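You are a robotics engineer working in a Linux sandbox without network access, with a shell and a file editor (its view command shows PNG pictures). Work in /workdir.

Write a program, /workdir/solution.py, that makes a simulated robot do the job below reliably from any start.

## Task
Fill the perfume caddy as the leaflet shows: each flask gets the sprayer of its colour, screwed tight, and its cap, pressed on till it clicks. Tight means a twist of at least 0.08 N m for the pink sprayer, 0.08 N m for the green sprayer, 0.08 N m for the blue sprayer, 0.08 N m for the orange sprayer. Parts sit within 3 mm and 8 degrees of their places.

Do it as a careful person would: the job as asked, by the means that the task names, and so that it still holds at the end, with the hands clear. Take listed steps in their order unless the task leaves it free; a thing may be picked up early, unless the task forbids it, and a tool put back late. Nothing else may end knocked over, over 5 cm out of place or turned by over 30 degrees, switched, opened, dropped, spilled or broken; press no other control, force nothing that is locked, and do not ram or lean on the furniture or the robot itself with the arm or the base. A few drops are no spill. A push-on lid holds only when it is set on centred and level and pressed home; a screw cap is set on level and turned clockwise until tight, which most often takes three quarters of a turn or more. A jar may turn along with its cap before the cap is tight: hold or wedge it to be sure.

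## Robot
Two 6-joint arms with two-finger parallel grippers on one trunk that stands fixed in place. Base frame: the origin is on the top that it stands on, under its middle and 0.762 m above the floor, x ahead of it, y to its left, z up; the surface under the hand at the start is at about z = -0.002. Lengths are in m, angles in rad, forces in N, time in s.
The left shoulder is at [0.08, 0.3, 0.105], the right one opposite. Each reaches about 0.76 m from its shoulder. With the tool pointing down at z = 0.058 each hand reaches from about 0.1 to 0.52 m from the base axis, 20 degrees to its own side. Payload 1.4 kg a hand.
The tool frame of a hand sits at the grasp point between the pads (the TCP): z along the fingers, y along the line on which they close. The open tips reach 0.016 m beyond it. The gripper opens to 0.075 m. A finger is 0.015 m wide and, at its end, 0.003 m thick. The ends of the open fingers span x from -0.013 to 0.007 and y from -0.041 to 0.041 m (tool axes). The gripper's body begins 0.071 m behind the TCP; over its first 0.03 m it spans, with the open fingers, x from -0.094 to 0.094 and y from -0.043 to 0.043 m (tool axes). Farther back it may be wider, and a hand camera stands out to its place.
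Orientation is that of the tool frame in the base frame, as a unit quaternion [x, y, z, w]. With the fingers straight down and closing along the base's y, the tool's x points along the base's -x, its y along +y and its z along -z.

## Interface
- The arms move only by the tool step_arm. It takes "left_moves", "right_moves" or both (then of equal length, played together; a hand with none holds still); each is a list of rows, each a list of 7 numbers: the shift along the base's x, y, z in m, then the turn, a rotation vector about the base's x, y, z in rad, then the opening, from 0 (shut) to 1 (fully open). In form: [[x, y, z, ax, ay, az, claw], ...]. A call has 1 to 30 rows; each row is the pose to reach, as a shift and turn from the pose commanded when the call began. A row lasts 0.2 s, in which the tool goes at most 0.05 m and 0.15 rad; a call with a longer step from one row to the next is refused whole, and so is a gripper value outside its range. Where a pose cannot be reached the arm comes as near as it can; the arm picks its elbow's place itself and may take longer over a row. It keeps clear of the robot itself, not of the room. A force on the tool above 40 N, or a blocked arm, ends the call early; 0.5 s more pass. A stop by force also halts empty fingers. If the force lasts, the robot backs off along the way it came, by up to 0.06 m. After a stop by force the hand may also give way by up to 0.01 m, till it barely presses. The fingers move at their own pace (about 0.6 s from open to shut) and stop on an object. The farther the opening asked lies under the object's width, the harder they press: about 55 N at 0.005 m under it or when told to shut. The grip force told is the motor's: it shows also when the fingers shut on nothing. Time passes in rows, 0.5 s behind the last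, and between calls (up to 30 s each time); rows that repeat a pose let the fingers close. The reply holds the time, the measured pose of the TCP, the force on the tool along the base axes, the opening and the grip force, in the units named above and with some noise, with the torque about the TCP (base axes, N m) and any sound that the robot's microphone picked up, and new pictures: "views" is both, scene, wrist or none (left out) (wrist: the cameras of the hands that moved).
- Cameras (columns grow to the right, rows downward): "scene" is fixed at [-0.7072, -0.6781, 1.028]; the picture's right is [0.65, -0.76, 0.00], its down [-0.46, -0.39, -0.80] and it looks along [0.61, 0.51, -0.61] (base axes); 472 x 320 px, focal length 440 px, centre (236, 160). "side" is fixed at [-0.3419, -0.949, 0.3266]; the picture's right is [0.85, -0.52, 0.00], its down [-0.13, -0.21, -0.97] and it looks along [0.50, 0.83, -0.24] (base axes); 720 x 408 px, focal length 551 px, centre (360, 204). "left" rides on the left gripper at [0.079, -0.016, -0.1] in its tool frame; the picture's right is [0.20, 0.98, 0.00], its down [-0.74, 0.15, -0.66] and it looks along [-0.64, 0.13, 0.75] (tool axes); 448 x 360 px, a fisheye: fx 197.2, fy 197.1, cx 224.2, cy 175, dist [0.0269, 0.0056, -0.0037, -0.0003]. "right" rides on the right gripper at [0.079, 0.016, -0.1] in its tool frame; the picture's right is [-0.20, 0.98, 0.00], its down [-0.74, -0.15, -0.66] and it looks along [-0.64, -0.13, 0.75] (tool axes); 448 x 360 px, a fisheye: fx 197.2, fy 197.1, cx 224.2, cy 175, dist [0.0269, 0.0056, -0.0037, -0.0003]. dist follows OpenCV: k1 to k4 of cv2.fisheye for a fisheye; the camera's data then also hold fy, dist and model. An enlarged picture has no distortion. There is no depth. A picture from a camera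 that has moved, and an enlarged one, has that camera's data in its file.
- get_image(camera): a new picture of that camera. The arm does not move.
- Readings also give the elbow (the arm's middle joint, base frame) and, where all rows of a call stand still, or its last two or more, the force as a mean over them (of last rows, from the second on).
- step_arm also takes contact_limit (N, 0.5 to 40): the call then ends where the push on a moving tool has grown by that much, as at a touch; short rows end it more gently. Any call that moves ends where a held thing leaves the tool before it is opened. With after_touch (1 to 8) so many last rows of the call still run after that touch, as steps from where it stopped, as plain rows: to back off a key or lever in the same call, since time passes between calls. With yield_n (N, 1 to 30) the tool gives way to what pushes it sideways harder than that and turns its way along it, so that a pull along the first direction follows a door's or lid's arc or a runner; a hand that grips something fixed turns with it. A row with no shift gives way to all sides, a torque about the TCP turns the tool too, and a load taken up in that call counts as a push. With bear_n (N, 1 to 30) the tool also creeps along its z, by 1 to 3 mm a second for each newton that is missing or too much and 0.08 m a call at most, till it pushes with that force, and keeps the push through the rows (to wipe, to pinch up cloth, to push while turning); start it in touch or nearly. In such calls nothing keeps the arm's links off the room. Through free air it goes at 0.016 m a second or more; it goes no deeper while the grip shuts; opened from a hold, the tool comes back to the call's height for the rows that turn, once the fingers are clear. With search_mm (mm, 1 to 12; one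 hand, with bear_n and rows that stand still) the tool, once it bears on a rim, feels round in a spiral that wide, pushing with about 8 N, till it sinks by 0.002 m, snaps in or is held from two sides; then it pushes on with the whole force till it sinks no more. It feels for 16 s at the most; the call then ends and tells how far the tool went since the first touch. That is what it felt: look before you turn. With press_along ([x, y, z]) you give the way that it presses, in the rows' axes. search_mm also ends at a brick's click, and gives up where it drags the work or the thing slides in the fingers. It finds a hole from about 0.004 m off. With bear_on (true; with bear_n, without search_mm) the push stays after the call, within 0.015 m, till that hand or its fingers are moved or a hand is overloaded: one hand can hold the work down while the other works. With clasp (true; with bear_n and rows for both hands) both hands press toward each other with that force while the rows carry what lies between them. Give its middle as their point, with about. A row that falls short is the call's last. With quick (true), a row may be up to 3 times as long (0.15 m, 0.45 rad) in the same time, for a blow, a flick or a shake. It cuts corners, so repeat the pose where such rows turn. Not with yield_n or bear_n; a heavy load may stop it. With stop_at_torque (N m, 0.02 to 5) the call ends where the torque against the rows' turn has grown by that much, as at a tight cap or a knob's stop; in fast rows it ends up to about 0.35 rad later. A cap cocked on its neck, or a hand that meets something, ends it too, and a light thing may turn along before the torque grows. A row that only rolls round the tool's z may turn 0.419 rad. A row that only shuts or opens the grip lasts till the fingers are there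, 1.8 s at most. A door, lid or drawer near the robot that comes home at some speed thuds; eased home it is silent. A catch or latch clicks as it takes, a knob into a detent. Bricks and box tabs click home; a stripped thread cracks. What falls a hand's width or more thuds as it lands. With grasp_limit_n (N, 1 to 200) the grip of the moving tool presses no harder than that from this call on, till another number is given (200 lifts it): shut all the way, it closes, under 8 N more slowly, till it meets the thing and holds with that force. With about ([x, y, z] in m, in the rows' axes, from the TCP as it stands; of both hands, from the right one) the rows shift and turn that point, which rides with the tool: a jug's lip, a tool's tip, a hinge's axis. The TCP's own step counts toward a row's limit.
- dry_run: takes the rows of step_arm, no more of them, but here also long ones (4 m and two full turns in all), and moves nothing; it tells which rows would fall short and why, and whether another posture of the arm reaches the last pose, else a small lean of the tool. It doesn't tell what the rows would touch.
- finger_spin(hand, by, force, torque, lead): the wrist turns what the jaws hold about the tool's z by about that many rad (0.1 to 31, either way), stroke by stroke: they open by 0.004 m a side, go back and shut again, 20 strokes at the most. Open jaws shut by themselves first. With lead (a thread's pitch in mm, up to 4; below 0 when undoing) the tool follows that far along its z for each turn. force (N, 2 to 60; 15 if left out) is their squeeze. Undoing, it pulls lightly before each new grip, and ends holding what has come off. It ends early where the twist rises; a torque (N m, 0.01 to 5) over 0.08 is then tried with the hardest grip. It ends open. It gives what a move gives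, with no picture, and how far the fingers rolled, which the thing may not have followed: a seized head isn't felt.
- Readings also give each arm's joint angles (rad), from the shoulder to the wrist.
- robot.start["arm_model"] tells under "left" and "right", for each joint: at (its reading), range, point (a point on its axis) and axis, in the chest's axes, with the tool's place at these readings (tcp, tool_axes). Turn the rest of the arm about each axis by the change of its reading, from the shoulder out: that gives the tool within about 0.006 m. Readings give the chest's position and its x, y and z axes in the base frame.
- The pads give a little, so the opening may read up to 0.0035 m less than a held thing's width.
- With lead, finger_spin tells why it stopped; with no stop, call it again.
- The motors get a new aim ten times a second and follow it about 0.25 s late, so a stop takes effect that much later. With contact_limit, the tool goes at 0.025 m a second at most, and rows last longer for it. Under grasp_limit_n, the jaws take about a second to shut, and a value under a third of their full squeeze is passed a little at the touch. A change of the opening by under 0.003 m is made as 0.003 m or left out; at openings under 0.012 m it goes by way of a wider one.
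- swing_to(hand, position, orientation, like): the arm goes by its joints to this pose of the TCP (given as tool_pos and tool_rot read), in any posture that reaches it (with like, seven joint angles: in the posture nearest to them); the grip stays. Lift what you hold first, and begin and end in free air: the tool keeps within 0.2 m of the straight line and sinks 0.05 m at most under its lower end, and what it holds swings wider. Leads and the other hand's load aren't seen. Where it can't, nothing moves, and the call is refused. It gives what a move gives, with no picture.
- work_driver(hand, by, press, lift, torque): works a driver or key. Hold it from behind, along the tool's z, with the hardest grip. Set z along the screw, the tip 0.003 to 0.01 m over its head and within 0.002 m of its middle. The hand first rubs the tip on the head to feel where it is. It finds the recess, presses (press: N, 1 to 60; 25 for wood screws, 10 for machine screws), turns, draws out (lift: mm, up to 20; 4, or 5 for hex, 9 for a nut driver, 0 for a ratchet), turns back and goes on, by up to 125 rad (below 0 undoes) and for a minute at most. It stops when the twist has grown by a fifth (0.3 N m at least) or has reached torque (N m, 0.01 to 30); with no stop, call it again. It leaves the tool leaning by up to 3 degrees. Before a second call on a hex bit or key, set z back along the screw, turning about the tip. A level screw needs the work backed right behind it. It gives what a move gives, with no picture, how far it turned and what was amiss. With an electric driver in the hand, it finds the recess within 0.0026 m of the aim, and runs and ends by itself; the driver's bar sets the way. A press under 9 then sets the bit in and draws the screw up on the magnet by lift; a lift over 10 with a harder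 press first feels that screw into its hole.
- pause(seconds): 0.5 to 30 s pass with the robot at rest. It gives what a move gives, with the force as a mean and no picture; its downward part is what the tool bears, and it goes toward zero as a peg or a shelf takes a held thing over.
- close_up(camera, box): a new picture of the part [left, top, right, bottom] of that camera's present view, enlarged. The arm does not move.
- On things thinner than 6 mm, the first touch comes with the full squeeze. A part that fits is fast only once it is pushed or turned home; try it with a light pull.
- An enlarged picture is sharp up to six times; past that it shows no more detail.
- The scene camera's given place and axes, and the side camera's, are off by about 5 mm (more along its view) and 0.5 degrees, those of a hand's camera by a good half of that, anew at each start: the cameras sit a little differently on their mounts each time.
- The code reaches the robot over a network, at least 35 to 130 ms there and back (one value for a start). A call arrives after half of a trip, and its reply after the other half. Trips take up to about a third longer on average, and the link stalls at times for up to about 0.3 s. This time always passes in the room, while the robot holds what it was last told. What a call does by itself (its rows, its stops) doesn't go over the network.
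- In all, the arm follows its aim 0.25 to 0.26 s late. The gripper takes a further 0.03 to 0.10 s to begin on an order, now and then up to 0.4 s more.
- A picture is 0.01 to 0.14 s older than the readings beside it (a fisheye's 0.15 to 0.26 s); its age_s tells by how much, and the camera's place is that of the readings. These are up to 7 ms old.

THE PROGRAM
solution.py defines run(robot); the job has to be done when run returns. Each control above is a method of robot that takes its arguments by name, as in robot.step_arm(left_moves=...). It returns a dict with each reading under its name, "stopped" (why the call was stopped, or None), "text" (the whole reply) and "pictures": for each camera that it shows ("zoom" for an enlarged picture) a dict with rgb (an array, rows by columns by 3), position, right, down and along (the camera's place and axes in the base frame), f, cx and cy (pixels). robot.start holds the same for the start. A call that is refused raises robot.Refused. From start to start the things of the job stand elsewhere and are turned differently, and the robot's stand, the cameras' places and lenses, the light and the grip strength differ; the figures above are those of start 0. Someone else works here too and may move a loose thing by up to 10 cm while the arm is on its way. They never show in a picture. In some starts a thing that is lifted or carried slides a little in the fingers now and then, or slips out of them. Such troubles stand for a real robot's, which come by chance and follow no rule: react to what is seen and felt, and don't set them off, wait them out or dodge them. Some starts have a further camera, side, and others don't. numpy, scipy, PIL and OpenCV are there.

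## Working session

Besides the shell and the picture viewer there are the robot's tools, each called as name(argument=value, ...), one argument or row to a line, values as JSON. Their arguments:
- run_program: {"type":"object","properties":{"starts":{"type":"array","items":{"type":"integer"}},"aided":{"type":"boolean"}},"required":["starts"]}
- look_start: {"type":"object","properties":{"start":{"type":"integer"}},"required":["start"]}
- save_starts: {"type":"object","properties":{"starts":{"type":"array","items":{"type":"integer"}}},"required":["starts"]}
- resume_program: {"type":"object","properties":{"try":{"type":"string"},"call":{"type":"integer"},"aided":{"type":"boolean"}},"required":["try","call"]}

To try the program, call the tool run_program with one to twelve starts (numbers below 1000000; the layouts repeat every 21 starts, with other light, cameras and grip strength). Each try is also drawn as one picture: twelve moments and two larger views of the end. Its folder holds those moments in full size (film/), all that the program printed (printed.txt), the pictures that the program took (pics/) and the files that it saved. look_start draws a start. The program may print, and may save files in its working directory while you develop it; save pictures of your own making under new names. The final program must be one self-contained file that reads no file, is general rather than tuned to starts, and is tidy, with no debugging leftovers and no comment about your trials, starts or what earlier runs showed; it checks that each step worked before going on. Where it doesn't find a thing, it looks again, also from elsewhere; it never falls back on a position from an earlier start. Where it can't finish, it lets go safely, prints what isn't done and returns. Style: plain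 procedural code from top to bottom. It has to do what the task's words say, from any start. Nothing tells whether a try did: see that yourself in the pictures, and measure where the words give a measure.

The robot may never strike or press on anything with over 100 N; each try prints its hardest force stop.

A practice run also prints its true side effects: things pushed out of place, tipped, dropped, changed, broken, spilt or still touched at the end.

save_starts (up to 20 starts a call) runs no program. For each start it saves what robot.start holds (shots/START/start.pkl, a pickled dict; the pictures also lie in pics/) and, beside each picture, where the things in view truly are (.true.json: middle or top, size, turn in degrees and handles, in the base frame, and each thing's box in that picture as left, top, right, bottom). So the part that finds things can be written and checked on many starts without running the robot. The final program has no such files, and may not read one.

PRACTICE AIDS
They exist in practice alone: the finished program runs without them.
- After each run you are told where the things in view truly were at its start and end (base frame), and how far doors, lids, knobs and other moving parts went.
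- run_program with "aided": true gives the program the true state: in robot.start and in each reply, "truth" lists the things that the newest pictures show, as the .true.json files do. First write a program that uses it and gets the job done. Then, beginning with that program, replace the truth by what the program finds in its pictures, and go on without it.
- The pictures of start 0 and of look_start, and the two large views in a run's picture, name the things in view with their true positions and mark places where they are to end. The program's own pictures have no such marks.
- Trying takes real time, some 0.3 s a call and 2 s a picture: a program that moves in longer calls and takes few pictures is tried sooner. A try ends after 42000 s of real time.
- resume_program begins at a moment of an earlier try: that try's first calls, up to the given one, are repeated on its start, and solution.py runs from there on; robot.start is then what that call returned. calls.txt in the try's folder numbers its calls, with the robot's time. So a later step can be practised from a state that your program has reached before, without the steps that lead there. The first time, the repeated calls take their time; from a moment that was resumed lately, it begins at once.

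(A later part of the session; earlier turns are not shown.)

run_program(
  starts=[702,709,715,518,529,111],
  aided=true,
)

```text
start 702: the program ran to its end; ended at 3329 s after 2436 calls; force stops 0; side effects: none; picture: runs/048_start702/film.png
truly, at the start (base frame, m): pink scent flask middle [0.291, 0.328, 0.039], turned -9.0 degrees; green scent flask middle [0.229, 0.21, 0.039], turned 29.0 degrees; blue scent flask middle [0.34, -0.403, 0.039], turned 63.0 degrees; orange scent flask middle [0.516, -0.416, 0.013], turned 70.0 degrees; little funnel middle [0.411, -0.15, 0.023], turned 93.0 degrees; dropper middle [0.384, -0.294, 0.032], turned -117.0 degrees; pink sprayer middle [0.258, 0.259, 0.016], turned -103.0 degrees; pink flask cap middle [0.363, 0.281, 0.019], turned 75.0 degrees; green sprayer middle [0.232, 0.301, 0.016], turned 121.0 degrees; green flask cap middle [0.305, 0.258, 0.019], turned -147.0 degrees; blue sprayer middle [0.46, -0.331, 0.016], turned -107.0 degrees; blue flask cap middle [0.285, -0.4, 0.019], turned 131.0 degrees; orange sprayer middle [0.412, -0.041, 0.047], turned -89.0 degrees; orange flask cap middle [0.411, -0.393, 0.019], turned -113.0 degrees; nail polish cap middle [0.511, 0.25, 0.044], turned -92.0 degrees; nail polish cap middle [0.521, 0.33, 0.044], turned -83.0 degrees
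truly, at the end (base frame, m): pink scent flask middle [0.307, -0.037, 0.045], turned -90.0 degrees; green scent flask middle [0.307, -0.098, 0.045], turned -92.0 degrees; blue scent flask middle [0.308, -0.158, 0.045], turned 88.0 degrees; orange scent flask middle [0.309, -0.218, 0.045], turned 88.0 degrees; little funnel middle [0.288, -0.276, 0.051], turned 178.0 degrees; dropper middle [0.335, -0.274, 0.039], turned 134.0 degrees; pink sprayer middle [0.307, -0.037, 0.062], turned -74.0 degrees; pink flask cap middle [0.307, -0.037, 0.099], turned -16.0 degrees; green sprayer middle [0.307, -0.098, 0.062], turned -93.0 degrees; green flask cap middle [0.307, -0.098, 0.099], turned -135.0 degrees; blue sprayer middle [0.308, -0.158, 0.062], turned -110.0 degrees; blue flask cap middle [0.308, -0.158, 0.099], turned -105.0 degrees; orange sprayer middle [0.309, -0.218, 0.062], turned 46.0 degrees; orange flask cap middle [0.309, -0.218, 0.099], turned 3.0 degrees; face wash tube cap middle [0.259, -0.517, 0.031], turned 89.0 degrees; checked cloth middle [0.318, 0.477, 0.003], its own corners [[0.217, 0.363, 0.003], [0.423, 0.368, 0.003], [0.415, 0.581, 0.005], [0.207, 0.574, 0.002]], 98% lying open
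truly, parts that move: upper vanity chest drawer slides from 0 (shut) to 150 (open) mm: 0 at the start, 0 to 0 on the way, 0 at the end; lower vanity chest drawer slides from 0 (shut) to 150 (open) mm: 0 at the start, 0 to 0 on the way, 0 at the end
setbacks 16 unfinished [] MB 567 cpu 385

start 709: the program ran to its end; ended at 4103 s after 3137 calls; force stops 0; side effects: none; picture: runs/048_start709/film.png
truly, at the start (base frame, m): pink scent flask middle [0.291, 0.232, 0.035], turned 75.0 degrees; green scent flask middle [0.228, 0.299, 0.035], turned 30.0 degrees; blue scent flask middle [0.224, -0.426, 0.035], turned -159.0 degrees; orange scent flask middle [0.293, -0.386, 0.035], turned 177.0 degrees; little funnel middle [0.454, -0.237, 0.017], turned -80.0 degrees; dropper middle [0.357, -0.355, 0.027], turned -12.0 degrees; pink sprayer middle [0.233, 0.207, 0.011], turned -130.0 degrees; pink flask cap middle [0.239, 0.164, 0.014], turned -178.0 degrees; green sprayer middle [0.44, 0.305, 0.011], turned -64.0 degrees; green flask cap middle [0.423, 0.175, 0.014], turned -169.0 degrees; blue sprayer middle [0.375, -0.115, 0.011], turned -173.0 degrees; blue flask cap middle [0.412, -0.393, 0.014], turned 62.0 degrees; orange sprayer middle [0.433, -0.128, 0.011], turned -11.0 degrees; orange flask cap middle [0.339, -0.443, 0.014], turned 19.0 degrees; nail polish cap middle [0.506, 0.244, 0.04], turned -93.0 degrees; nail polish cap middle [0.515, 0.324, 0.04], turned -84.0 degrees
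truly, at the end (base frame, m): pink scent flask middle [0.299, -0.043, 0.041], turned -2.0 degrees; green scent flask middle [0.3, -0.103, 0.041], turned 177.0 degrees; blue scent flask middle [0.3, -0.163, 0.041], turned 1.0 degrees; orange scent flask middle [0.323, 0.254, 0.015], turned -158.0 degrees; little funnel middle [0.281, -0.281, 0.047], turned 8.0 degrees; dropper middle [0.326, -0.28, 0.034], turned -22.0 degrees; pink sprayer middle [0.299, -0.043, 0.057], turned -102.0 degrees; pink flask cap middle [0.299, -0.043, 0.095], turned 93.0 degrees; green flask cap middle [0.3, -0.103, 0.095], turned -116.0 degrees; blue sprayer middle [0.3, -0.163, 0.057], turned -105.0 degrees; blue flask cap middle [0.3, -0.163, 0.095], turned 153.0 degrees; orange sprayer middle [0.301, 0.247, 0.015], turned -71.0 degrees; orange flask cap middle [0.339, -0.443, 0.014], turned 19.0 degrees; face wash tube cap middle [0.249, -0.522, 0.026], turned 88.0 degrees; face wash tube middle [0.331, -0.525, 0.011], turned 88.0 degrees; checked cloth middle [0.314, 0.471, -0.002], its own corners [[0.212, 0.358, -0.002], [0.418, 0.362, -0.002], [0.411, 0.576, 0.0], [0.202, 0.569, -0.003]], 98% lying open
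truly, parts that move: upper vanity chest drawer slides from 0 (shut) to 150 (open) mm: 0 at the start, 0 to 0 on the way, 0 at the end; table lamp switch slides from 0 (shut) to 2 (open) mm: -0 at the start, -0 to -0 on the way, -0 at the end
setbacks 21 unfinished ['orange flask', 'orange sprayer', 'orange cap'] MB 567 cpu 430

start 715: the program ran to its end; ended at 3566 s after 2567 calls; force stops 0; side effects: none; picture: runs/048_start715/film.png
truly, at the start (base frame, m): pink scent flask middle [0.249, 0.294, 0.033], turned 22.0 degrees; green scent flask middle [0.269, 0.123, 0.033], turned 149.0 degrees; blue scent flask middle [0.264, -0.464, 0.033], turned -96.0 degrees; orange scent flask middle [0.206, -0.429, 0.033], turned 162.0 degrees; little funnel middle [0.364, -0.361, 0.017], turned -98.0 degrees; dropper middle [0.422, -0.113, 0.026], turned 75.0 degrees; pink sprayer middle [0.408, 0.086, 0.01], turned -92.0 degrees; pink flask cap middle [0.461, 0.278, 0.013], turned 174.0 degrees; green sprayer middle [0.37, 0.277, 0.01], turned 3.0 degrees; green flask cap middle [0.351, 0.181, 0.013], turned 167.0 degrees; blue sprayer middle [0.404, -0.275, 0.004], turned 87.0 degrees; blue flask cap middle [0.287, -0.405, 0.013], turned -110.0 degrees; orange sprayer middle [0.419, -0.164, 0.01], turned -51.0 degrees; orange flask cap middle [0.352, -0.453, 0.013], turned 29.0 degrees; perfume caddy middle [0.27, -0.181, 0.017], turned -96.0 degrees; nail polish cap middle [0.54, 0.275, 0.038], turned -90.0 degrees
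truly, at the end (base frame, m): pink scent flask middle [0.284, -0.064, 0.039], turned -8.0 degrees; green scent flask middle [0.277, -0.124, 0.039], turned 171.0 degrees; blue scent flask middle [0.27, -0.184, 0.039], turned 81.0 degrees; orange scent flask middle [0.264, -0.243, 0.039], turned -99.0 degrees; little funnel middle [0.237, -0.297, 0.045], turned -82.0 degrees; dropper middle [0.282, -0.303, 0.033], turned -153.0 degrees; pink sprayer middle [0.284, -0.064, 0.056], turned -94.0 degrees; pink flask cap middle [0.284, -0.064, 0.093], turned 135.0 degrees; green sprayer middle [0.277, -0.124, 0.056], turned -118.0 degrees; green flask cap middle [0.277, -0.124, 0.093], turned -162.0 degrees; blue sprayer middle [0.27, -0.184, 0.056], turned -118.0 degrees; blue flask cap middle [0.27, -0.184, 0.093], turned -56.0 degrees; orange sprayer middle [0.264, -0.243, 0.056], turned -177.0 degrees; orange flask cap middle [0.264, -0.243, 0.093], turned -45.0 degrees; face wash tube cap middle [0.178, -0.534, 0.025], turned 82.0 degrees; face wash tube middle [0.259, -0.546, 0.01], turned 82.0 degrees
truly, parts that move: upper vanity chest drawer slides from 0 (shut) to 150 (open) mm: 0 at the start, 0 to 0 on the way, 0 at the end; lower vanity chest drawer slides from 0 (shut) to 150 (open) mm: 0 at the start, 0 to 0 on the way, 0 at the end
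setbacks 20 unfinished [] MB 605 cpu 414

start 518: the program ran to its end; ended at 2701 s after 1959 calls; force stops 0; side effects: none; picture: runs/048_start518/film.png
truly, at the start (base frame, m): pink scent flask middle [0.27, 0.298, 0.039], turned -119.0 degrees; green scent flask middle [0.283, 0.145, 0.039], turned -80.0 degrees; blue scent flask middle [0.364, -0.417, 0.039], turned -168.0 degrees; orange scent flask middle [0.25, -0.358, 0.039], turned 117.0 degrees; little funnel middle [0.404, -0.175, 0.023], turned 53.0 degrees; dropper middle [0.367, -0.233, 0.032], turned -14.0 degrees; pink sprayer middle [0.217, 0.151, 0.016], turned -10.0 degrees; pink flask cap middle [0.456, 0.26, 0.011], turned 85.0 degrees; green sprayer middle [0.27, 0.253, 0.016], turned 59.0 degrees; green flask cap middle [0.32, 0.325, 0.019], turned -98.0 degrees; blue sprayer middle [0.356, -0.042, 0.016], turned 2.0 degrees; blue flask cap middle [0.455, -0.416, 0.011], turned -99.0 degrees; orange sprayer middle [0.401, -0.079, 0.016], turned 109.0 degrees; orange flask cap middle [0.446, -0.275, 0.016], turned 98.0 degrees; nail polish cap middle [0.497, 0.255, 0.044], turned -93.0 degrees; nail polish cap middle [0.507, 0.335, 0.044], turned -84.0 degrees
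truly, at the end (base frame, m): pink scent flask middle [0.289, -0.03, 0.045], turned 177.0 degrees; green scent flask middle [0.289, -0.09, 0.045], turned -93.0 degrees; blue scent flask middle [0.289, -0.15, 0.045], turned 180.0 degrees; orange scent flask middle [0.289, -0.21, 0.045], turned 177.0 degrees; little funnel middle [0.27, -0.268, 0.051], turned 86.0 degrees; dropper middle [0.314, -0.267, 0.039], turned -26.0 degrees; pink sprayer middle [0.289, -0.03, 0.062], turned -103.0 degrees; pink flask cap middle [0.289, -0.03, 0.1], turned 82.0 degrees; green flask cap middle [0.289, -0.09, 0.1], turned 180.0 degrees; blue sprayer middle [0.289, -0.15, 0.062], turned -118.0 degrees; blue flask cap middle [0.289, -0.15, 0.1], turned -63.0 degrees; orange sprayer middle [0.289, -0.21, 0.062], turned -138.0 degrees; orange flask cap middle [0.289, -0.21, 0.1], turned 138.0 degrees; face wash tube cap middle [0.236, -0.509, 0.031], turned 88.0 degrees; face wash tube middle [0.318, -0.512, 0.016], turned 88.0 degrees; checked cloth middle [0.306, 0.484, 0.003], its own corners [[0.204, 0.372, 0.003], [0.41, 0.374, 0.003], [0.404, 0.588, 0.005], [0.196, 0.582, 0.002]], 98% lying open
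truly, parts that move: upper vanity chest drawer slides from 0 (shut) to 150 (open) mm: 0 at the start, 0 to 0 on the way, 0 at the end
setbacks 9 unfinished [] MB 494 cpu 303

start 529: the program ran to its end; ended at 2893 s after 2025 calls; force stops 0; side effects: none; picture: runs/048_start529/film.png
truly, at the start (base frame, m): pink scent flask middle [0.379, 0.317, 0.03], turned 41.0 degrees; green scent flask middle [0.265, 0.126, 0.03], turned 154.0 degrees; blue scent flask middle [0.182, -0.379, 0.03], turned -7.0 degrees; orange scent flask middle [0.278, -0.42, 0.03], turned 116.0 degrees; little funnel middle [0.351, -0.177, 0.014], turned -3.0 degrees; dropper middle [0.311, -0.331, 0.023], turned -12.0 degrees; pink sprayer middle [0.411, 0.24, 0.01], turned 82.0 degrees; pink flask cap middle [0.291, 0.174, 0.01], turned 144.0 degrees; green sprayer middle [0.205, 0.186, 0.007], turned -132.0 degrees; green flask cap middle [0.205, 0.328, 0.01], turned 122.0 degrees; blue sprayer middle [0.347, -0.245, 0.007], turned 94.0 degrees; blue flask cap middle [0.339, -0.393, 0.01], turned 88.0 degrees; orange sprayer middle [0.409, -0.146, 0.007], turned -173.0 degrees; orange flask cap middle [0.414, -0.383, 0.007], turned 83.0 degrees; lipstick stand middle [0.51, -0.271, 0.005], turned 89.0 degrees; nail polish cap middle [0.481, 0.24, 0.035], turned -94.0 degrees
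truly, at the end (base frame, m): pink scent flask middle [0.267, -0.041, 0.036], turned -94.0 degrees; green scent flask middle [0.265, -0.101, 0.036], turned 86.0 degrees; blue scent flask middle [0.264, -0.161, 0.036], turned 175.0 degrees; orange scent flask middle [0.263, -0.221, 0.036], turned -94.0 degrees; little funnel middle [0.241, -0.278, 0.042], turned -25.0 degrees; dropper middle [0.286, -0.278, 0.03], turned -71.0 degrees; pink sprayer middle [0.267, -0.041, 0.052], turned -71.0 degrees; pink flask cap middle [0.267, -0.041, 0.09], turned 102.0 degrees; green sprayer middle [0.265, -0.101, 0.052], turned -139.0 degrees; green flask cap middle [0.265, -0.101, 0.09], turned -156.0 degrees; blue sprayer middle [0.264, -0.161, 0.052], turned -97.0 degrees; blue flask cap middle [0.264, -0.161, 0.09], turned 100.0 degrees; orange sprayer middle [0.263, -0.221, 0.052], turned -26.0 degrees; orange flask cap middle [0.263, -0.221, 0.09], turned 117.0 degrees; face wash tube cap middle [0.203, -0.518, 0.022], turned 87.0 degrees; face wash tube middle [0.284, -0.523, 0.006], turned 87.0 degrees
truly, parts that move: upper vanity chest drawer slides from 0 (shut) to 150 (open) mm: 0 at the start, 0 to 0 on the way, 0 at the end
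setbacks 7 unfinished [] MB 490 cpu 298

start 111: the program ran to its end; ended at 1819 s after 1294 calls; force stops 0; side effects: none; picture: runs/048_start111/film.png
truly, at the start (base frame, m): pink scent flask middle [0.377, 0.31, 0.032], turned 24.0 degrees; green scent flask middle [0.32, 0.169, 0.032], turned -123.0 degrees; blue scent flask middle [0.43, -0.375, 0.032], turned -144.0 degrees; orange scent flask middle [0.239, -0.379, 0.032], turned 5.0 degrees; little funnel middle [0.445, -0.308, 0.016], turned 111.0 degrees; dropper middle [0.238, -0.316, 0.024], turned -179.0 degrees; pink sprayer middle [0.317, 0.314, 0.008], turned -81.0 degrees; pink flask cap middle [0.284, 0.24, 0.011], turned 36.0 degrees; green sprayer middle [0.231, 0.165, 0.008], turned 24.0 degrees; green flask cap middle [0.441, 0.307, 0.011], turned 177.0 degrees; blue sprayer middle [0.42, -0.04, 0.041], turned 175.0 degrees; blue flask cap middle [0.288, -0.36, 0.011], turned -171.0 degrees; orange sprayer middle [0.385, -0.066, 0.008], turned -17.0 degrees; orange flask cap middle [0.337, -0.402, 0.011], turned 142.0 degrees; nail polish cap middle [0.513, 0.253, 0.037], turned -93.0 degrees; nail polish bottle middle [0.513, 0.253, 0.015], turned -93.0 degrees
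truly, at the end (base frame, m): pink scent flask middle [0.308, -0.035, 0.038], turned -2.0 degrees; green scent flask middle [0.308, -0.095, 0.038], turned 178.0 degrees; blue scent flask middle [0.309, -0.155, 0.038], turned -2.0 degrees; orange scent flask middle [0.309, -0.216, 0.038], turned -2.0 degrees; little funnel middle [0.289, -0.274, 0.044], turned 126.0 degrees; dropper middle [0.335, -0.272, 0.031], turned -158.0 degrees; pink sprayer middle [0.308, -0.035, 0.054], turned -104.0 degrees; pink flask cap middle [0.308, -0.035, 0.092], turned 11.0 degrees; green sprayer middle [0.308, -0.095, 0.054], turned -113.0 degrees; green flask cap middle [0.308, -0.095, 0.092], turned 75.0 degrees; blue sprayer middle [0.309, -0.155, 0.054], turned -91.0 degrees; blue flask cap middle [0.309, -0.155, 0.092], turned -96.0 degrees; orange sprayer middle [0.309, -0.216, 0.054], turned -129.0 degrees; orange flask cap middle [0.309, -0.216, 0.092], turned -156.0 degrees; face wash tube cap middle [0.258, -0.513, 0.024], turned 88.0 degrees; checked cloth middle [0.32, 0.48, -0.005], its own corners [[0.219, 0.367, -0.005], [0.425, 0.371, -0.005], [0.417, 0.585, -0.003], [0.209, 0.578, -0.006]], 98% lying open
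truly, parts that move: upper vanity chest drawer slides from 0 (shut) to 150 (open) mm: 0 at the start, 0 to 0 on the way, 0 at the end
setbacks 0 unfinished [] MB 482 cpu 148
```

```bash
cd /workdir && ls && cat tools/l.sh tools/ev.sh tools/b.sh && tools/l.sh 048_start709 | grep -E 'SETBACK|orange|pick|stopover' | cut -c1-220 | tail -80
```

```text
bak
data
dev
old
pics
runs
shots
solution.py
src
start0
tools
#!/bin/bash
d=/workdir/runs/${1:-$(ls /workdir/runs | tail -1)}; echo $d; sed -E 's/^ *([0-9]+) +[0-9.]+ /\1 /; s/ +/ /g; s/\[ /[/g; s/ \]/]/g; s/\. / /g; s/\.\]/]/g' $d/log.txt | cut -c1-${W:-220}
#!/bin/bash
cd /workdir/runs; for d in $1_start*; do echo "== $d"; W=${W:-190} ../tools/l.sh $d | grep -E 'SETBACK|MOVED|CRASH|ABORT|FAILED|lower False|!!|inspect .* False|NOTE' | grep -v "torque grew\|None heard: snap$" | head -${N:-12}; done
#!/bin/bash
cd /workdir; cat src/*.py dev/harness.py "$@" > solution.py; python3 -m pyflakes solution.py 2>/dev/null | head; python3 -c "compile(open('solution.py').read(),'s','exec')"
1083 MOVED orange flask since 1082 [62 0.1 12.5] tilt 1 -> TRUE@1083 [62 -1.9 75.5] tilt 1 yaw -90.0
1085 stopover -9 [-278.1 -0.5 -17.1] tilt 90.0 head -63
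1086 MOVED orange flask since 1085 [62 -1.9 75.5] tilt 1 -> TRUE@1086 [37 20 145.5] tilt 37 yaw -77.0
1087 MOVED orange flask since 1086 [37 20 145.5] tilt 37 -> TRUE@1087 [-208.1 73.8 40.5] tilt 81 yaw 54.0
1088 MOVED orange flask since 1087 [-208.1 73.8 40.5] tilt 81 -> TRUE@1088 [-293 29.7 17.5] tilt 89 yaw 115.0
1096 MOVED orange flask since 1095 [-293 29.7 17.5] tilt 89 -> TRUE@1096 [-292 28.7 -8.5] tilt 89 yaw 115.0
1097 MOVED orange flask since 1096 [-292 28.7 -8.5] tilt 89 -> TRUE@1097 [-297 30.7 -9.5] tilt 90 yaw 118.0
1098 MOVED orange flask since 1097 [-297 30.7 -9.5] tilt 90 -> TRUE@1098 [-295 31.7 -13.5] tilt 90 yaw -152.0
1135 inspect orange sprayer True 0.36 [-278.7 -1.2 -14.2] tilt 91.0 head -67 mid [-285 13.5 -13.9] TRUE@1135 [-286 11.7 -13.5] tilt 90 yaw -65.0
1135 pick right worth -7 w22 h1 tilt 46 slope -0 pitch 45 way [6.6 3 69.5]
1143 refine g orange sprayer 0.26 [1 0.2 0.1][-0 0 0]
1150 MOVED orange flask since 1149 [-295 32.7 -13.5] tilt 90 -> TRUE@1150 [-296 36.7 46.5] tilt 89 yaw 54.0
1150 took orange sprayer w 21.2 grip [-0.7 -0 10.9] pitch 44.6 side 0.0
1151 MOVED orange flask since 1150 [-296 36.7 46.5] tilt 89 -> TRUE@1151 [-85.1 60.9 98.5] tilt 61 yaw 111.0
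1152 MOVED orange flask since 1151 [-85.1 60.9 98.5] tilt 61 -> TRUE@1152 [63 -1.9 73.5] tilt 1 yaw 138.0
1161 refine g orange flask 0.11 [0.1 -0.2 -0][-0 0 0]
1161 SETBACK in confirm : the orange flask is no longer where it was
1161 PRINT Setback: the orange flask is no longer where it was.
1161 CHECKPOINT orange flask
1163 stopover -10 [-400.2 -8.2 -16.6] tilt 86.1 head -71
1164 MOVED orange flask since 1163 [63 -1.9 73.5] tilt 0 -> TRUE@1164 [-184.1 57.8 183.5] tilt 45 yaw 140.0
1165 MOVED orange flask since 1164 [-184.1 57.8 183.5] tilt 45 -> TRUE@1165 [-379 33.6 51.5] tilt 84 yaw 96.0
1166 MOVED orange flask since 1165 [-379 33.6 51.5] tilt 84 -> TRUE@1166 [-415 21.6 13.5] tilt 84 yaw 37.0
1167 MOVED orange flask since 1166 [-415 21.6 13.5] tilt 84 -> TRUE@1167 [-413 21.6 9.5] tilt 84 yaw 40.0
1174 MOVED orange flask since 1173 [-413 21.6 9.5] tilt 84 -> TRUE@1174 [-413 21.6 -11.5] tilt 86 yaw 22.0
1204 inspect orange flask False 0.14 [71.9 -6.7 15.1] tilt 89.4 head -174 mid [71.9 -6.7 15.1] TRUE@1204 [-414 22.6 -13.5] tilt 90 yaw -161.0
1232 inspect orange flask False 0.22 [-407 22.1 -14.6] tilt 94.5 head -162 mid [-407 22.1 -14.6] TRUE@1232 [-414 22.6 -13.5] tilt 90 yaw -161.0
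1240 inspect orange flask False 0.15 [-425.2 38 -11.7] tilt 94.4 head -43 mid [-425.2 38 -11.7] TRUE@1240 [-414 22.6 -13.5] tilt 90 yaw -161.0
1382 inspect orange flask False 0.17 [-306.9 271.6 -3.5] tilt 5.9 head 135 mid [-306.9 271.6 -3.5] TRUE@1382 [-414 22.6 -13.5] tilt 90 yaw -161.0
1393 inspect orange flask False 0.14 [57.4 -8.1 32.1] tilt 1.2 head 164 mid [57.4 -8.1 32.1] TRUE@1393 [-414 22.6 -13.5] tilt 90 yaw -161.0
1393 SETBACK in locate : the orange flask is nowhere to be seen
1393 PRINT Setback: the orange flask is nowhere to be seen.
1393 CHECKPOINT orange flask
1395 SETBACK in check_rig : INJECTED check_rig><lambda>
1395 CHECKPOINT orange flask
1553 inspect orange flask False 0.14 [60.2 0.4 40.1] tilt 5.4 head 94 mid [60.2 0.4 40.1] TRUE@1553 [-414 22.6 -13.5] tilt 90 yaw -161.0
1553 SETBACK in locate : the orange flask is nowhere to be seen
1553 PRINT Setback: the orange flask is nowhere to be seen.
1553 CHECKPOINT orange flask
1712 inspect orange flask False 0.20 [-422 49 -16.3] tilt 99.8 head 109 mid [-422 49 -16.3] TRUE@1712 [-414 22.6 -13.5] tilt 90 yaw -161.0
1722 inspect orange flask False 0.13 [66.2 -11.2 16] tilt 88.8 head -90 mid [66.2 -11.2 16] TRUE@1722 [-414 22.6 -13.5] tilt 90 yaw -161.0
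1722 SETBACK in locate : the orange flask is nowhere to be seen
1722 PRINT Setback: the orange flask is nowhere to be seen.
1722 CHECKPOINT orange flask
1881 inspect orange flask False 0.17 [54.2 -10.1 32.8] tilt 22.0 head 159 mid [54.2 -10.1 32.8] TRUE@1881 [-414 22.6 -13.5] tilt 90 yaw -161.0
1881 SETBACK in locate : the orange flask is nowhere to be seen
1881 PRINT Setback: the orange flask is nowhere to be seen.
1881 CHECKPOINT orange flask
2040 inspect orange flask False 0.19 [-422.4 48.7 -16.1] tilt 100.1 head 110 mid [-422.4 48.7 -16.1] TRUE@2040 [-414 22.6 -13.5] tilt 90 yaw -161.0
2042 SETBACK in inspect : INJECTED bring>locate>try_guesses>inspect>look_from_elsewhere><lambda>
2042 SETBACK in locate : the orange flask is nowhere to be seen
2042 PRINT Setback: the orange flask is nowhere to be seen.
2069 pick left worth -2 w25 h4 tilt 21 slope -0 pitch -21 way [-4.4 -1.1 74.7]
2132 pick right worth -13 w25 h11 tilt 35 slope -16 pitch -32 way [-21.2 -0.5 64.1]
2198 pick right worth -1 w25 h5 tilt 11 slope 0 pitch -11 way [9.9 -0.1 74.3]
2216 SETBACK in set_in : INJECTED bring>set_in
2217 stopover -1 [267.1 -40.6 -14.4] tilt 0.0 head 80
2252 pick right worth -1 w25 h3 tilt 11 slope 0 pitch -11 way [0.4 -1.3 75]
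2259 SETBACK in take : INJECTED bring>take
2285 pick right worth -1 w25 h4 tilt 11 slope -0 pitch -10 way [-3 0.2 70.9]
2299 SETBACK in set_in : INJECTED bring>set_in><lambda>
2299 stopover -1 [266 -43.9 -14.4] tilt 0.0 head 69
2336 pick right worth -1 w25 h2 tilt 10 slope -0 pitch -10 way [4.5 0.5 72.7]
2359 SETBACK in lower : INJECTED bring>set_in>lower
2360 stopover -1 [222.7 -30.1 -14.4] tilt 0.0 head 29
2396 pick right worth -1 w25 h4 tilt 11 slope -0 pitch -11 way [2.6 -1.1 72.6]
2418 SETBACK in lower : INJECTED bring>set_in>lower
2419 stopover -1 [264.2 -11.4 -14.4] tilt 0.0 head -143
2454 pick right worth -1 w25 h4 tilt 10 slope -0 pitch -10 way [6.7 1.4 74.2]
2465 SETBACK in take : the fingers didn't close on the blue cap as planned
2518 pick right worth -1 w25 h4 tilt 11 slope 1 pitch -11 way [-1 0.5 74.1]
2574 pick right worth -8 w6 h16 tilt 18 slope 17 pitch -26 way [-9.2 -16.9 56.3]
2626 SETBACK in inspect : INJECTED bring>locate>try_guesses>inspect>look_from_elsewhere><lambda>
2686 SETBACK in inspect : INJECTED bring>locate>try_guesses>inspect>look_from_elsewhere><lambda>
2828 pick right worth -2 w17 h3 tilt 2 slope -0 pitch -2 way [-3.3 1.5 63.5]
2841 SETBACK in set_in : INJECTED bring>set_in><lambda>
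2841 stopover -11 [-380.9 -60 -5.4] tilt 40.0 head -18
2885 SETBACK in locate : INJECTED bring>locate><lambda>
3047 pick right worth -11 w17 h3 tilt 49 slope 1 pitch 40 way [-0.8 -4.2 55.6]
3137 PRINT Not done: orange flask, orange sprayer, orange cap
```

```bash
cd /workdir && tools/ev.sh 048 | cut -c1-220 | head -120; wc -l src/*.py
```

```text
== 048_start111
671 NOTE check_rig [0 0 0][0 0 0] [-0 0 0][-0 -0 0] TRUE@671 [2 1 -10.5] tilt 0 yaw -90.0
== 048_start518
201 NOTE dropping green flask
205 SETBACK in bring : dropped on purpose TRUE@205 [-297.9 -12.9 5.5] tilt 0 yaw -80.0
228 NOTE check_rig [0 0 0][0 0 0] [-0 -0 0][0 -0 0] TRUE@228 [0 0 -10.5] tilt 0 yaw -90.0
404 NOTE dropping pink sprayer
408 SETBACK in bring : dropped on purpose TRUE@408 [-305 -76 -17.5] tilt 90 yaw -10.0
426 NOTE check_rig [0 0 0][0 0 0] [-0 0 0][-0 -0 0] TRUE@426 [0 0 -10.5] tilt 0 yaw -90.0
438 inspect pink sprayer False 0.09 [-289.8 -74 52.9] tilt 40.5 head 28 mid [-299 -78.8 40.8] TRUE@438 [-305 -76 -17.5] tilt 90 yaw -10.0
957 MOVED orange flask since 956 [62 0.8 12.5] tilt 1 -> TRUE@957 [62 0.8 15.5] tilt 1 yaw 177.0
957 MOVED orange sprayer since 956 [62 1.8 33.5] tilt 1 -> TRUE@957 [62 1.8 36.5] tilt 1 yaw -174.0
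961 MOVED orange flask since 960 [62 1.8 14.5] tilt 1 -> TRUE@961 [62 0.8 11.5] tilt 0 yaw 178.0
961 MOVED orange sprayer since 960 [62 1.8 35.5] tilt 1 -> TRUE@961 [62 0.8 32.5] tilt 0 yaw 163.0
1045 NOTE dropping pink cap
== 048_start529
157 NOTE dropping pink flask
161 SETBACK in bring : dropped on purpose TRUE@161 [-491.8 48.2 -14.5] tilt 90 yaw 85.0
182 NOTE check_rig [0 0 0][0 0 0] [0 0 0][0 0 0] TRUE@182 [0 0 -10.5] tilt 0 yaw -91.0
192 inspect pink flask False 0.10 [-472.8 107.8 81.3] tilt 4.8 head 134 mid [-472.8 107.8 81.3] TRUE@192 [-491.8 48.2 -14.5] tilt 90 yaw 85.0
448 NOTE dropping pink sprayer
452 SETBACK in bring : dropped on purpose TRUE@452 [-407.2 124.9 -5.5] tilt 131 yaw 78.0
474 NOTE check_rig [0 0 0][0 0 0] [-0 0 0][-0 -0 -0] TRUE@474 [0 0 -10.5] tilt 0 yaw -91.0
485 inspect pink sprayer False 0.12 [-411.2 135.6 30.9] tilt 90.8 head 91 mid [-410.9 119.6 31.1] TRUE@485 [-407.2 124.9 -5.5] tilt 131 yaw 78.0
512 inspect pink sprayer False 0.18 [-165.9 13.9 42.9] tilt 65.6 head 130 mid [-156.5 2.7 36.2] TRUE@507 [-407.2 124.9 -5.5] tilt 131 yaw 78.0
521 inspect pink sprayer False 0.13 [-178.3 9.9 43.8] tilt 45.1 head -134 mid [-170.4 18 32.5] TRUE@507 [-407.2 124.9 -5.5] tilt 131 yaw 78.0
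1151 MOVED funnel since 1150 [16.2 87.6 -10.5] tilt 0 -> TRUE@1151 [87.8 70.9 -10.5] tilt 0 yaw -1.0
1313 inspect funnel False 0.09 [18 91.7 -14.1] tilt 110.8 head -60 mid [18 91.7 -14.1] TRUE@1313 [87.8 70.9 -10.5] tilt 0 yaw -1.0
== 048_start702
271 SETBACK in lower : INJECTED bring>set_in>lower
297 NOTE check_rig [0 0 0][0 0 0] [-0 0 0][0 -0 -0] TRUE@297 [0 0 -10.5] tilt 0 yaw -89.0
332 SETBACK in set_in : INJECTED bring>set_in>let_go>withdraw
347 NOTE check_rig [0 0 0][0 0 0] [0 0 0][0 -0 -0] TRUE@347 [0 0 -10.5] tilt 0 yaw -89.0
508 SETBACK in take : INJECTED bring>take
526 NOTE check_rig [0 0 0][0 0 0] [0 0 0][0 -0 -0] TRUE@526 [0 0 -10.5] tilt 0 yaw -89.0
560 SETBACK in put_down : INJECTED bring>put_down
595 NOTE check_rig [0 0 0][0 0 0] [0 0 0][0 -0 -0] TRUE@595 [0 0 -10.5] tilt 0 yaw -89.0
1041 SETBACK in take : INJECTED bring>take
1057 NOTE check_rig [0 0 0][0 0 0] [0 0 0][-0 -0 -0] TRUE@1057 [0 0 -10.5] tilt 0 yaw -89.0
1069 SETBACK in take : INJECTED bring>take><lambda>
1085 NOTE check_rig [0 0 0][0 0 0] [0 0 0][-0 -0 -0] TRUE@1085 [0 0 -10.5] tilt 0 yaw -89.0
== 048_start709
213 SETBACK in lower : INJECTED bring>set_in>lower
241 NOTE check_rig [0 0 0][0 0 0] [-0 -0 0][-0 -0 -0] TRUE@241 [0 0 -10.5] tilt 0 yaw -90.0
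244 SETBACK in inspect : INJECTED bring>locate>try_guesses>inspect>park><lambda>
446 SETBACK in take : INJECTED bring>take
461 NOTE check_rig [0 0 0][0 0 0] [-0 -0 0][-0 -0 -0] TRUE@461 [0 0 -10.5] tilt 0 yaw -90.0
478 SETBACK in take : INJECTED bring>take
498 NOTE check_rig [0 0 0][0 0 0] [-0 -0 0][-0 -0 -0] TRUE@498 [0 0 -10.5] tilt 0 yaw -90.0
659 SETBACK in inspect : INJECTED bring>locate>try_guesses>inspect>park><lambda>
816 SETBACK in take : INJECTED bring>take
833 NOTE check_rig [0 0 0][0 0 0] [-0 -0 0][-0 -0 -0] TRUE@833 [0 0 -10.5] tilt 0 yaw -90.0
885 SETBACK in take : INJECTED bring>take>withdraw
911 NOTE check_rig [0 0 0][0 0 0] [-0 -0 0][-0 -0 -0] TRUE@911 [0 0 -10.5] tilt 0 yaw -90.0
== 048_start715
145 SETBACK in take : INJECTED bring>take><lambda>
162 NOTE check_rig [0 0 0][0 0 0] [0 0 0][0 0 0] TRUE@162 [0 0 -10.5] tilt 0 yaw -96.0
235 SETBACK in set_in : INJECTED bring>set_in
262 NOTE check_rig [0 0 0][0 0 0] [-0 -0 0][-0 -0 -0] TRUE@262 [0 0 -10.5] tilt 0 yaw -96.0
293 SETBACK in lower : INJECTED bring>set_in>lower
322 NOTE check_rig [0 0 0][0 0 0] [-0 -0 0][-0 -0 -0] TRUE@322 [0 0 -10.5] tilt 0 yaw -96.0
385 SETBACK in take : INJECTED bring>take
402 NOTE check_rig [0 0 0][0 0 0] [-0 -0 0][-0 -0 -0] TRUE@402 [0 0 -10.5] tilt 0 yaw -96.0
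435 SETBACK in lower : INJECTED bring>set_in>lower
462 NOTE check_rig [0 0 0][0 0 0] [-0 -0 0][-0 -0 -0] TRUE@462 [0 0 -10.5] tilt 0 yaw -96.0
596 SETBACK in lower : INJECTED bring>set_in>lower
628 SETBACK in check_rig : INJECTED check_rig><lambda>
   112 src/01_base.py
   210 src/02_arm.py
    83 src/03_camera.py
   197 src/04_shapes.py
    88 src/05_edges.py
   158 src/06_calibration.py
   226 src/07_finding.py
   177 src/08_room.py
   233 src/09_grips.py
   295 src/10_looking.py
   325 src/11_handling.py
    94 src/12_job.py
  2198 total
```

```bash
cd /workdir && tools/l.sh 048_start709 | awk '$1>=960 && $1<=1245' | cut -c1-200 | head -120
```

```text
964 look right trim [0.5 -0.6 0.2][-0 -0.1 0] 0.64
964 path right 2 0.1s
969 look right trim [0.4 0 0.4][-0.1 -0.1 0] 0.64
969 inspect blue sprayer True 0.49 [2 -0.5 50.2] tilt 0.2 head 71 mid [2 -0.6 34.2] TRUE@969 [2 0 34.5] tilt 0 yaw 75.0
970 path right 2 0.3s
976 look right trim [0.2 -0.2 -0.2][0 0 0] 0.60
976 refine g blue sprayer 0.43 [-0 -0.3 0][-0 -0 -0]
977 straight r [2.3 -0.5 62.2] miss [-0.7 -0.4 -1.2][0.3 0.4 -0.5] F [0.7 0.3 1.9] w 32.2
988 straight r [2.3 -0.5 60.7] miss [-0.2 -0.2 0.4][0.7 -0.2 -0.4] F [0.7 1.7 0.6] w 31.2
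999 straight r [2.3 -0.5 59.1] miss [0.3 0.2 0.6][0.7 -0.3 -0.3] F [1 2.2 0.9] w 32.0
1010 straight r [2.3 -0.5 57.5] miss [-0.2 -0.7 -0.1][0.5 -0.1 -0.4] F [2.7 0.9 0.6] w 31.4
1013 !! step_arm stopped in row 10 (right hand): the torque grew by the amount asked; the commanded pose is now the measured one stopped in row 10 (right hand): the torque grew by the amount asked; th
1014 twist 0.12 0.22 facing -57
1016 twist 0.14 0.24 facing -73
1017 twist 0.35 0.36 facing -80
1017 twist 0.35 0.36 facing -80
1021 straight r [2.3 -0.5 56.5] miss [0.1 -1 0.3][0.3 -0.1 -0] F [1.7 1.9 0.9] w 31.6
1023 !! step_arm stopped in row 4 (right hand): the torque grew by the amount asked; the commanded pose is now the measured one stopped in row 4 (right hand): the torque grew by the amount asked; the 
1024 twist 0.28 0.39 facing 136
1024 twist 0.28 0.39 facing 136
1026 straight r [1.8 -1.3 89.6] miss [-0.7 -0.6 -0.2][0.5 0.2 -0.2] F [-1.1 0.2 -2.5] w 31.6
1026 path right 2 0.2s
1031 look right trim [-0.1 -0.1 -0.5][0 0 0.1] 0.62
1031 path right 2 0.2s
1036 look right trim [0.8 -0.2 -0.1][0.1 -0.1 -0] 0.64
1036 inspect blue sprayer True 0.51 [3.4 -0.2 44.4] tilt 0.1 head 91 mid [3.5 -0.2 28.4] TRUE@1036 [3 0 28.5] tilt 0 yaw -108.0
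1036 PRINT The blue sprayer is tight at 0.28 N m.
1036 DONE blue sprayer
1036 CHECKPOINT orange sprayer
1040 look right trim [0.1 -0.7 0.2][0.1 -0.1 0] 0.57
1040 path right 2 0.2s
1045 look right trim [-0.3 0.1 0.1][0.1 0 0.1] 0.62
1045 inspect orange sprayer True 0.61 [-15.7 130 -17.7] tilt 90.1 head -11 mid [-31.4 133.1 -17.7] TRUE@1045 [-32.1 133 -17.5] tilt 90 yaw -11.0
1045 pick right worth -15 w13 h18 tilt 42 slope -14 pitch 51 way [-13.8 -7.9 46.8]
1046 path right 2 0.3s
1051 look right trim [0 0.1 0.5][0 -0.1 0.1] 0.60
1051 refine g orange sprayer 0.43 [0.3 0.2 0.1][-0 0 0]
1052 straight r [11 118.9 6.3] miss [-2 1 0.1][0.6 0 -0.3] F [-0.3 -1.2 1.5] w 22.8
1053 straight r [8.6 123 -6.2] miss [-2.1 -0.4 -0.3][0.6 0 -0.3] F [1.6 -1.3 2.6] w 22.8
1056 home_in [-1.7 0.2 -2][0.1 0.2 -0.2]
1058 straight r [16.5 109.2 39.1] miss [-0.6 0.1 -1.8][0.1 -0.5 -0.5] F [-0.1 0.5 -3] w 11.6
1058 took orange sprayer w 11.6 grip [-12.4 0 23.5] pitch 50.6 side -0.0
1058 path right 2 0.5s
1064 look right trim [-0.1 0.3 -0.2][0.1 0.1 0.1] 0.70
1064 path left 3 0.7s
1070 look left trim [1.3 -0.2 0.4][0 0 0.1] 0.72
1070 check_grip w 11.6 grip [-13.3 0.4 23.8] pitch 48.2 side 0.6 like 0.50 views 2 mid [62.7 -2.1 94.8] TRUE@1070 [62 -1.9 94.5] tilt 4 yaw 148.0
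1070 refine g orange flask 0.48 [0.1 0.2 -0][-0 -0 -0]
1071 straight r [71.3 -4 132.8] miss [-0.8 0.1 -0.1][-0.4 0.5 0.3] F [1.6 -2.3 0] w 11.6
1074 home_in [-1.1 1.2 -1.3][-0.5 0.1 0.3]
1075 straight r [71.3 -4 119.8] miss [0.1 0.7 -0.4][-0.2 0.5 0.2] F [-0.3 1.3 1.6] w 11.6
1076 straight r [71.6 -4 110.8] miss [-0.3 0.3 1][-0.1 0.6 0.2] F [1 0.9 2.3] w 11.6
1077 straight r [71.6 -3.9 101.8] miss [-0.5 0.4 0.7][-0.2 0.5 0.2] F [-0.1 0 0.8] w 11.6
1078 straight r [71.6 -3.8 92.8] miss [-0.1 0.2 -0.3][-0.2 0.4 0.2] F [-0.7 -1.2 1.6] w 11.6
1079 straight r [71.6 -3.8 83.8] miss [-0.2 -0.2 0.3][-0.1 0.7 0.2] F [-0.2 -0.1 1.7] w 11.6
1080 straight r [71.5 -3.8 74.3] miss [0.7 0.6 5.2][0.5 -0.3 0.1] F [0.6 -1 4.9] w 11.6
1081 straight r [72 -4.4 82.4] miss [-0.7 1 2.7][-0 -0 0.2] F [0.6 -0.2 -1.5] w 11.6
1082 straight r [72 -4.4 74.3] miss [1 -0.5 1.6][0.3 -0 0.2] F [-0.3 1.9 2] w 11.6
1082 SETBACK in lower : INJECTED bring>set_in>lower
1082 PRINT Setback: INJECTED bring>set_in>lower.
1082 CHECKPOINT orange sprayer
1083 MOVED orange flask since 1082 [62 0.1 12.5] tilt 1 -> TRUE@1083 [62 -1.9 75.5] tilt 1 yaw -90.0
1083 straight r [71.3 -4 139.8] miss [-1.4 -0 0.1][0.1 0.5 -0.1] F [0.1 1.3 -2.5] w 11.6
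1083 path left 2 1.0s
1085 stopover -9 [-278.1 -0.5 -17.1] tilt 90.0 head -63
1085 path right 2 0.8s
1086 MOVED orange flask since 1085 [62 -1.9 75.5] tilt 1 -> TRUE@1086 [37 20 145.5] tilt 37 yaw -77.0
1087 MOVED orange flask since 1086 [37 20 145.5] tilt 37 -> TRUE@1087 [-208.1 73.8 40.5] tilt 81 yaw 54.0
1088 MOVED orange flask since 1087 [-208.1 73.8 40.5] tilt 81 -> TRUE@1088 [-293 29.7 17.5] tilt 89 yaw 115.0
1091 look right trim [-0.6 -0.3 -0.3][0 -0 -0] 0.59
1095 look left trim [0.8 0.3 0.5][0 -0.1 0.1] 0.67
1095 check_grip w 11.6 grip [-10.4 -2.9 24] pitch 41.2 side 9.7 like 0.32 views 2 mid [-276.1 11.2 14.4] TRUE@1095 [-283 9.7 18.5] tilt 89 yaw -63.0
1096 MOVED orange flask since 1095 [-293 29.7 17.5] tilt 89 -> TRUE@1096 [-292 28.7 -8.5] tilt 89 yaw 115.0
1096 straight r [-265.9 -23.2 4.8] miss [-3.4 -2.8 -3.5][-0.8 0 -0.2] F [-0.1 0.7 1.1] w 11.6
1097 MOVED orange flask since 1096 [-292 28.7 -8.5] tilt 89 -> TRUE@1097 [-297 30.7 -9.5] tilt 90 yaw 118.0
1097 straight r [-265.9 -23.2 -5.2] miss [-1.8 1.8 3.1][0.2 -0.5 -0.2] F [0.3 -1.4 2] w 11.6
1098 MOVED orange flask since 1097 [-297 30.7 -9.5] tilt 90 -> TRUE@1098 [-295 31.7 -13.5] tilt 90 yaw -152.0
1099 straight r [-263.4 -26.3 27.6] miss [-2.4 0.2 -2][-0.4 -0.6 -0.3] F [0.9 -2.2 -2] w 22.6
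1116 NOTE check_rig [0 0 0][0 0 0] [-0 -0 0][-0 -0 -0] TRUE@1116 [0 0 -10.5] tilt 0 yaw -90.0
1122 look left trim [0.1 -0.2 0.4][-0 0 0.1] 0.70
1126 look left trim [0.6 -0.8 0.5][-0.1 -0.1 -0] 0.66
1130 look left trim [0.7 -0.7 0][-0 -0 0] 0.68
1135 look left trim [-0.1 0.5 0.2][0.1 0 0.2] 0.68
1135 inspect orange sprayer True 0.36 [-278.7 -1.2 -14.2] tilt 91.0 head -67 mid [-285 13.5 -13.9] TRUE@1135 [-286 11.7 -13.5] tilt 90 yaw -65.0
1135 pick right worth -7 w22 h1 tilt 46 slope -0 pitch 45 way [6.6 3 69.5]
1138 path right 2 0.7s
1143 look right trim [0.1 0 0.9][0.1 -0.1 -0] 0.56
1143 refine g orange sprayer 0.26 [1 0.2 0.1][-0 0 0]
1144 straight r [-277 -4.9 14.7] miss [-1.4 0.5 -0.7][0.2 -0.5 -0.3] F [0.4 -0.1 1.1] w 31.6
1145 straight r [-276 -6.9 -4.7] miss [-1.9 2 -0.5][0.3 -0.4 -0.2] F [0 0.2 1.6] w 31.6
1148 home_in [-0.7 -2.2 -1.9][-0.7 -0.2 -0.3]
1150 MOVED orange flask since 1149 [-295 32.7 -13.5] tilt 90 -> TRUE@1150 [-296 36.7 46.5] tilt 89 yaw 54.0
1150 straight r [-279.1 -0.3 63.4] miss [-2.2 -3.2 -8.2][-1.2 0.2 -0] F [-0.1 0.3 -3] w 21.2
1150 took orange sprayer w 21.2 grip [-0.7 -0 10.9] pitch 44.6 side 0.0
1150 path right 2 0.4s
1151 MOVED orange flask since 1150 [-296 36.7 46.5] tilt 89 -> TRUE@1151 [-85.1 60.9 98.5] tilt 61 yaw 111.0
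1152 MOVED orange flask since 1151 [-85.1 60.9 98.5] tilt 61 -> TRUE@1152 [63 -1.9 73.5] tilt 1 yaw 138.0
1155 look right trim [0.3 0.3 0.3][-0 -0 0.1] 0.66
1155 path left 3 1.4s
1161 look left trim [0.3 0.1 0.6][-0.1 -0.2 0.1] 0.67
1161 check_grip w 21.2 grip [-1.3 0.4 11] pitch 44.1 side -0.8 like 0.36 views 2 mid [62.3 -2.2 96.1] TRUE@1161 [63 -1.9 96.5] tilt 0 yaw 15.0
1161 refine g orange flask 0.11 [0.1 -0.2 -0][-0 0 0]
1161 SETBACK in confirm : the orange flask is no longer where it was
1161 PRINT Setback: the orange flask is no longer where it was.
1161 CHECKPOINT orange flask
1161 path left 2 0.6s
1163 stopover -10 [-400.2 -8.2 -16.6] tilt 86.1 head -71
1163 path right 2 0.5s
1164 MOVED orange flask since 1163 [63 -1.9 73.5] tilt 0 -> TRUE@1164 [-184.1 57.8 183.5] tilt 45 yaw 140.0
1165 MOVED orange flask since 1164 [-184.1 57.8 183.5] tilt 45 -> TRUE@1165 [-379 33.6 51.5] tilt 84 yaw 96.0
1166 MOVED orange flask since 1165 [-379 33.6 51.5] tilt 84 -> TRUE@1166 [-415 21.6 13.5] tilt 84 yaw 37.0
1167 MOVED orange flask since 1166 [-415 21.6 13.5] tilt 84 -> TRUE@1167 [-413 21.6 9.5] tilt 84 yaw 40.0
1169 look right trim [-1 -1.4 -3.8][-0.4 0.2 0.1] 0.65
1173 look left trim [0 0 0.1][0 -0 0] 0.74
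1173 check_grip w 21.2 grip [-0.9 -1.3 9.9] pitch 44.0 side 4.6 like 0.33 views 2 mid [-402.2 3.3 14.1] TRUE@1173 [-405 0.6 12.5] tilt 84 yaw -75.0
1174 MOVED orange flask since 1173 [-413 21.6 9.5] tilt 84 -> TRUE@1174 [-413 21.6 -11.5] tilt 86 yaw 22.0
1174 straight r [-397.3 -16 0.1] miss [-2.7 0.4 -0.1][0 -0.2 -0.2] F [2.4 12.5 1.9] w 21.2
1175 straight r [-397.3 -16 -9.9] miss [-2.4 1.5 3.4][0.3 -0.5 -0.3] F [1.9 8.7 3.6] w 21.2
1177 straight r [-397.6 -19.6 22.1] miss [-2.7 1.9 1.3][0.2 -0.5 -0.4] F [-2.1 -9.4 -1.4] w 32.2
1178 path right 2 0.2s
```

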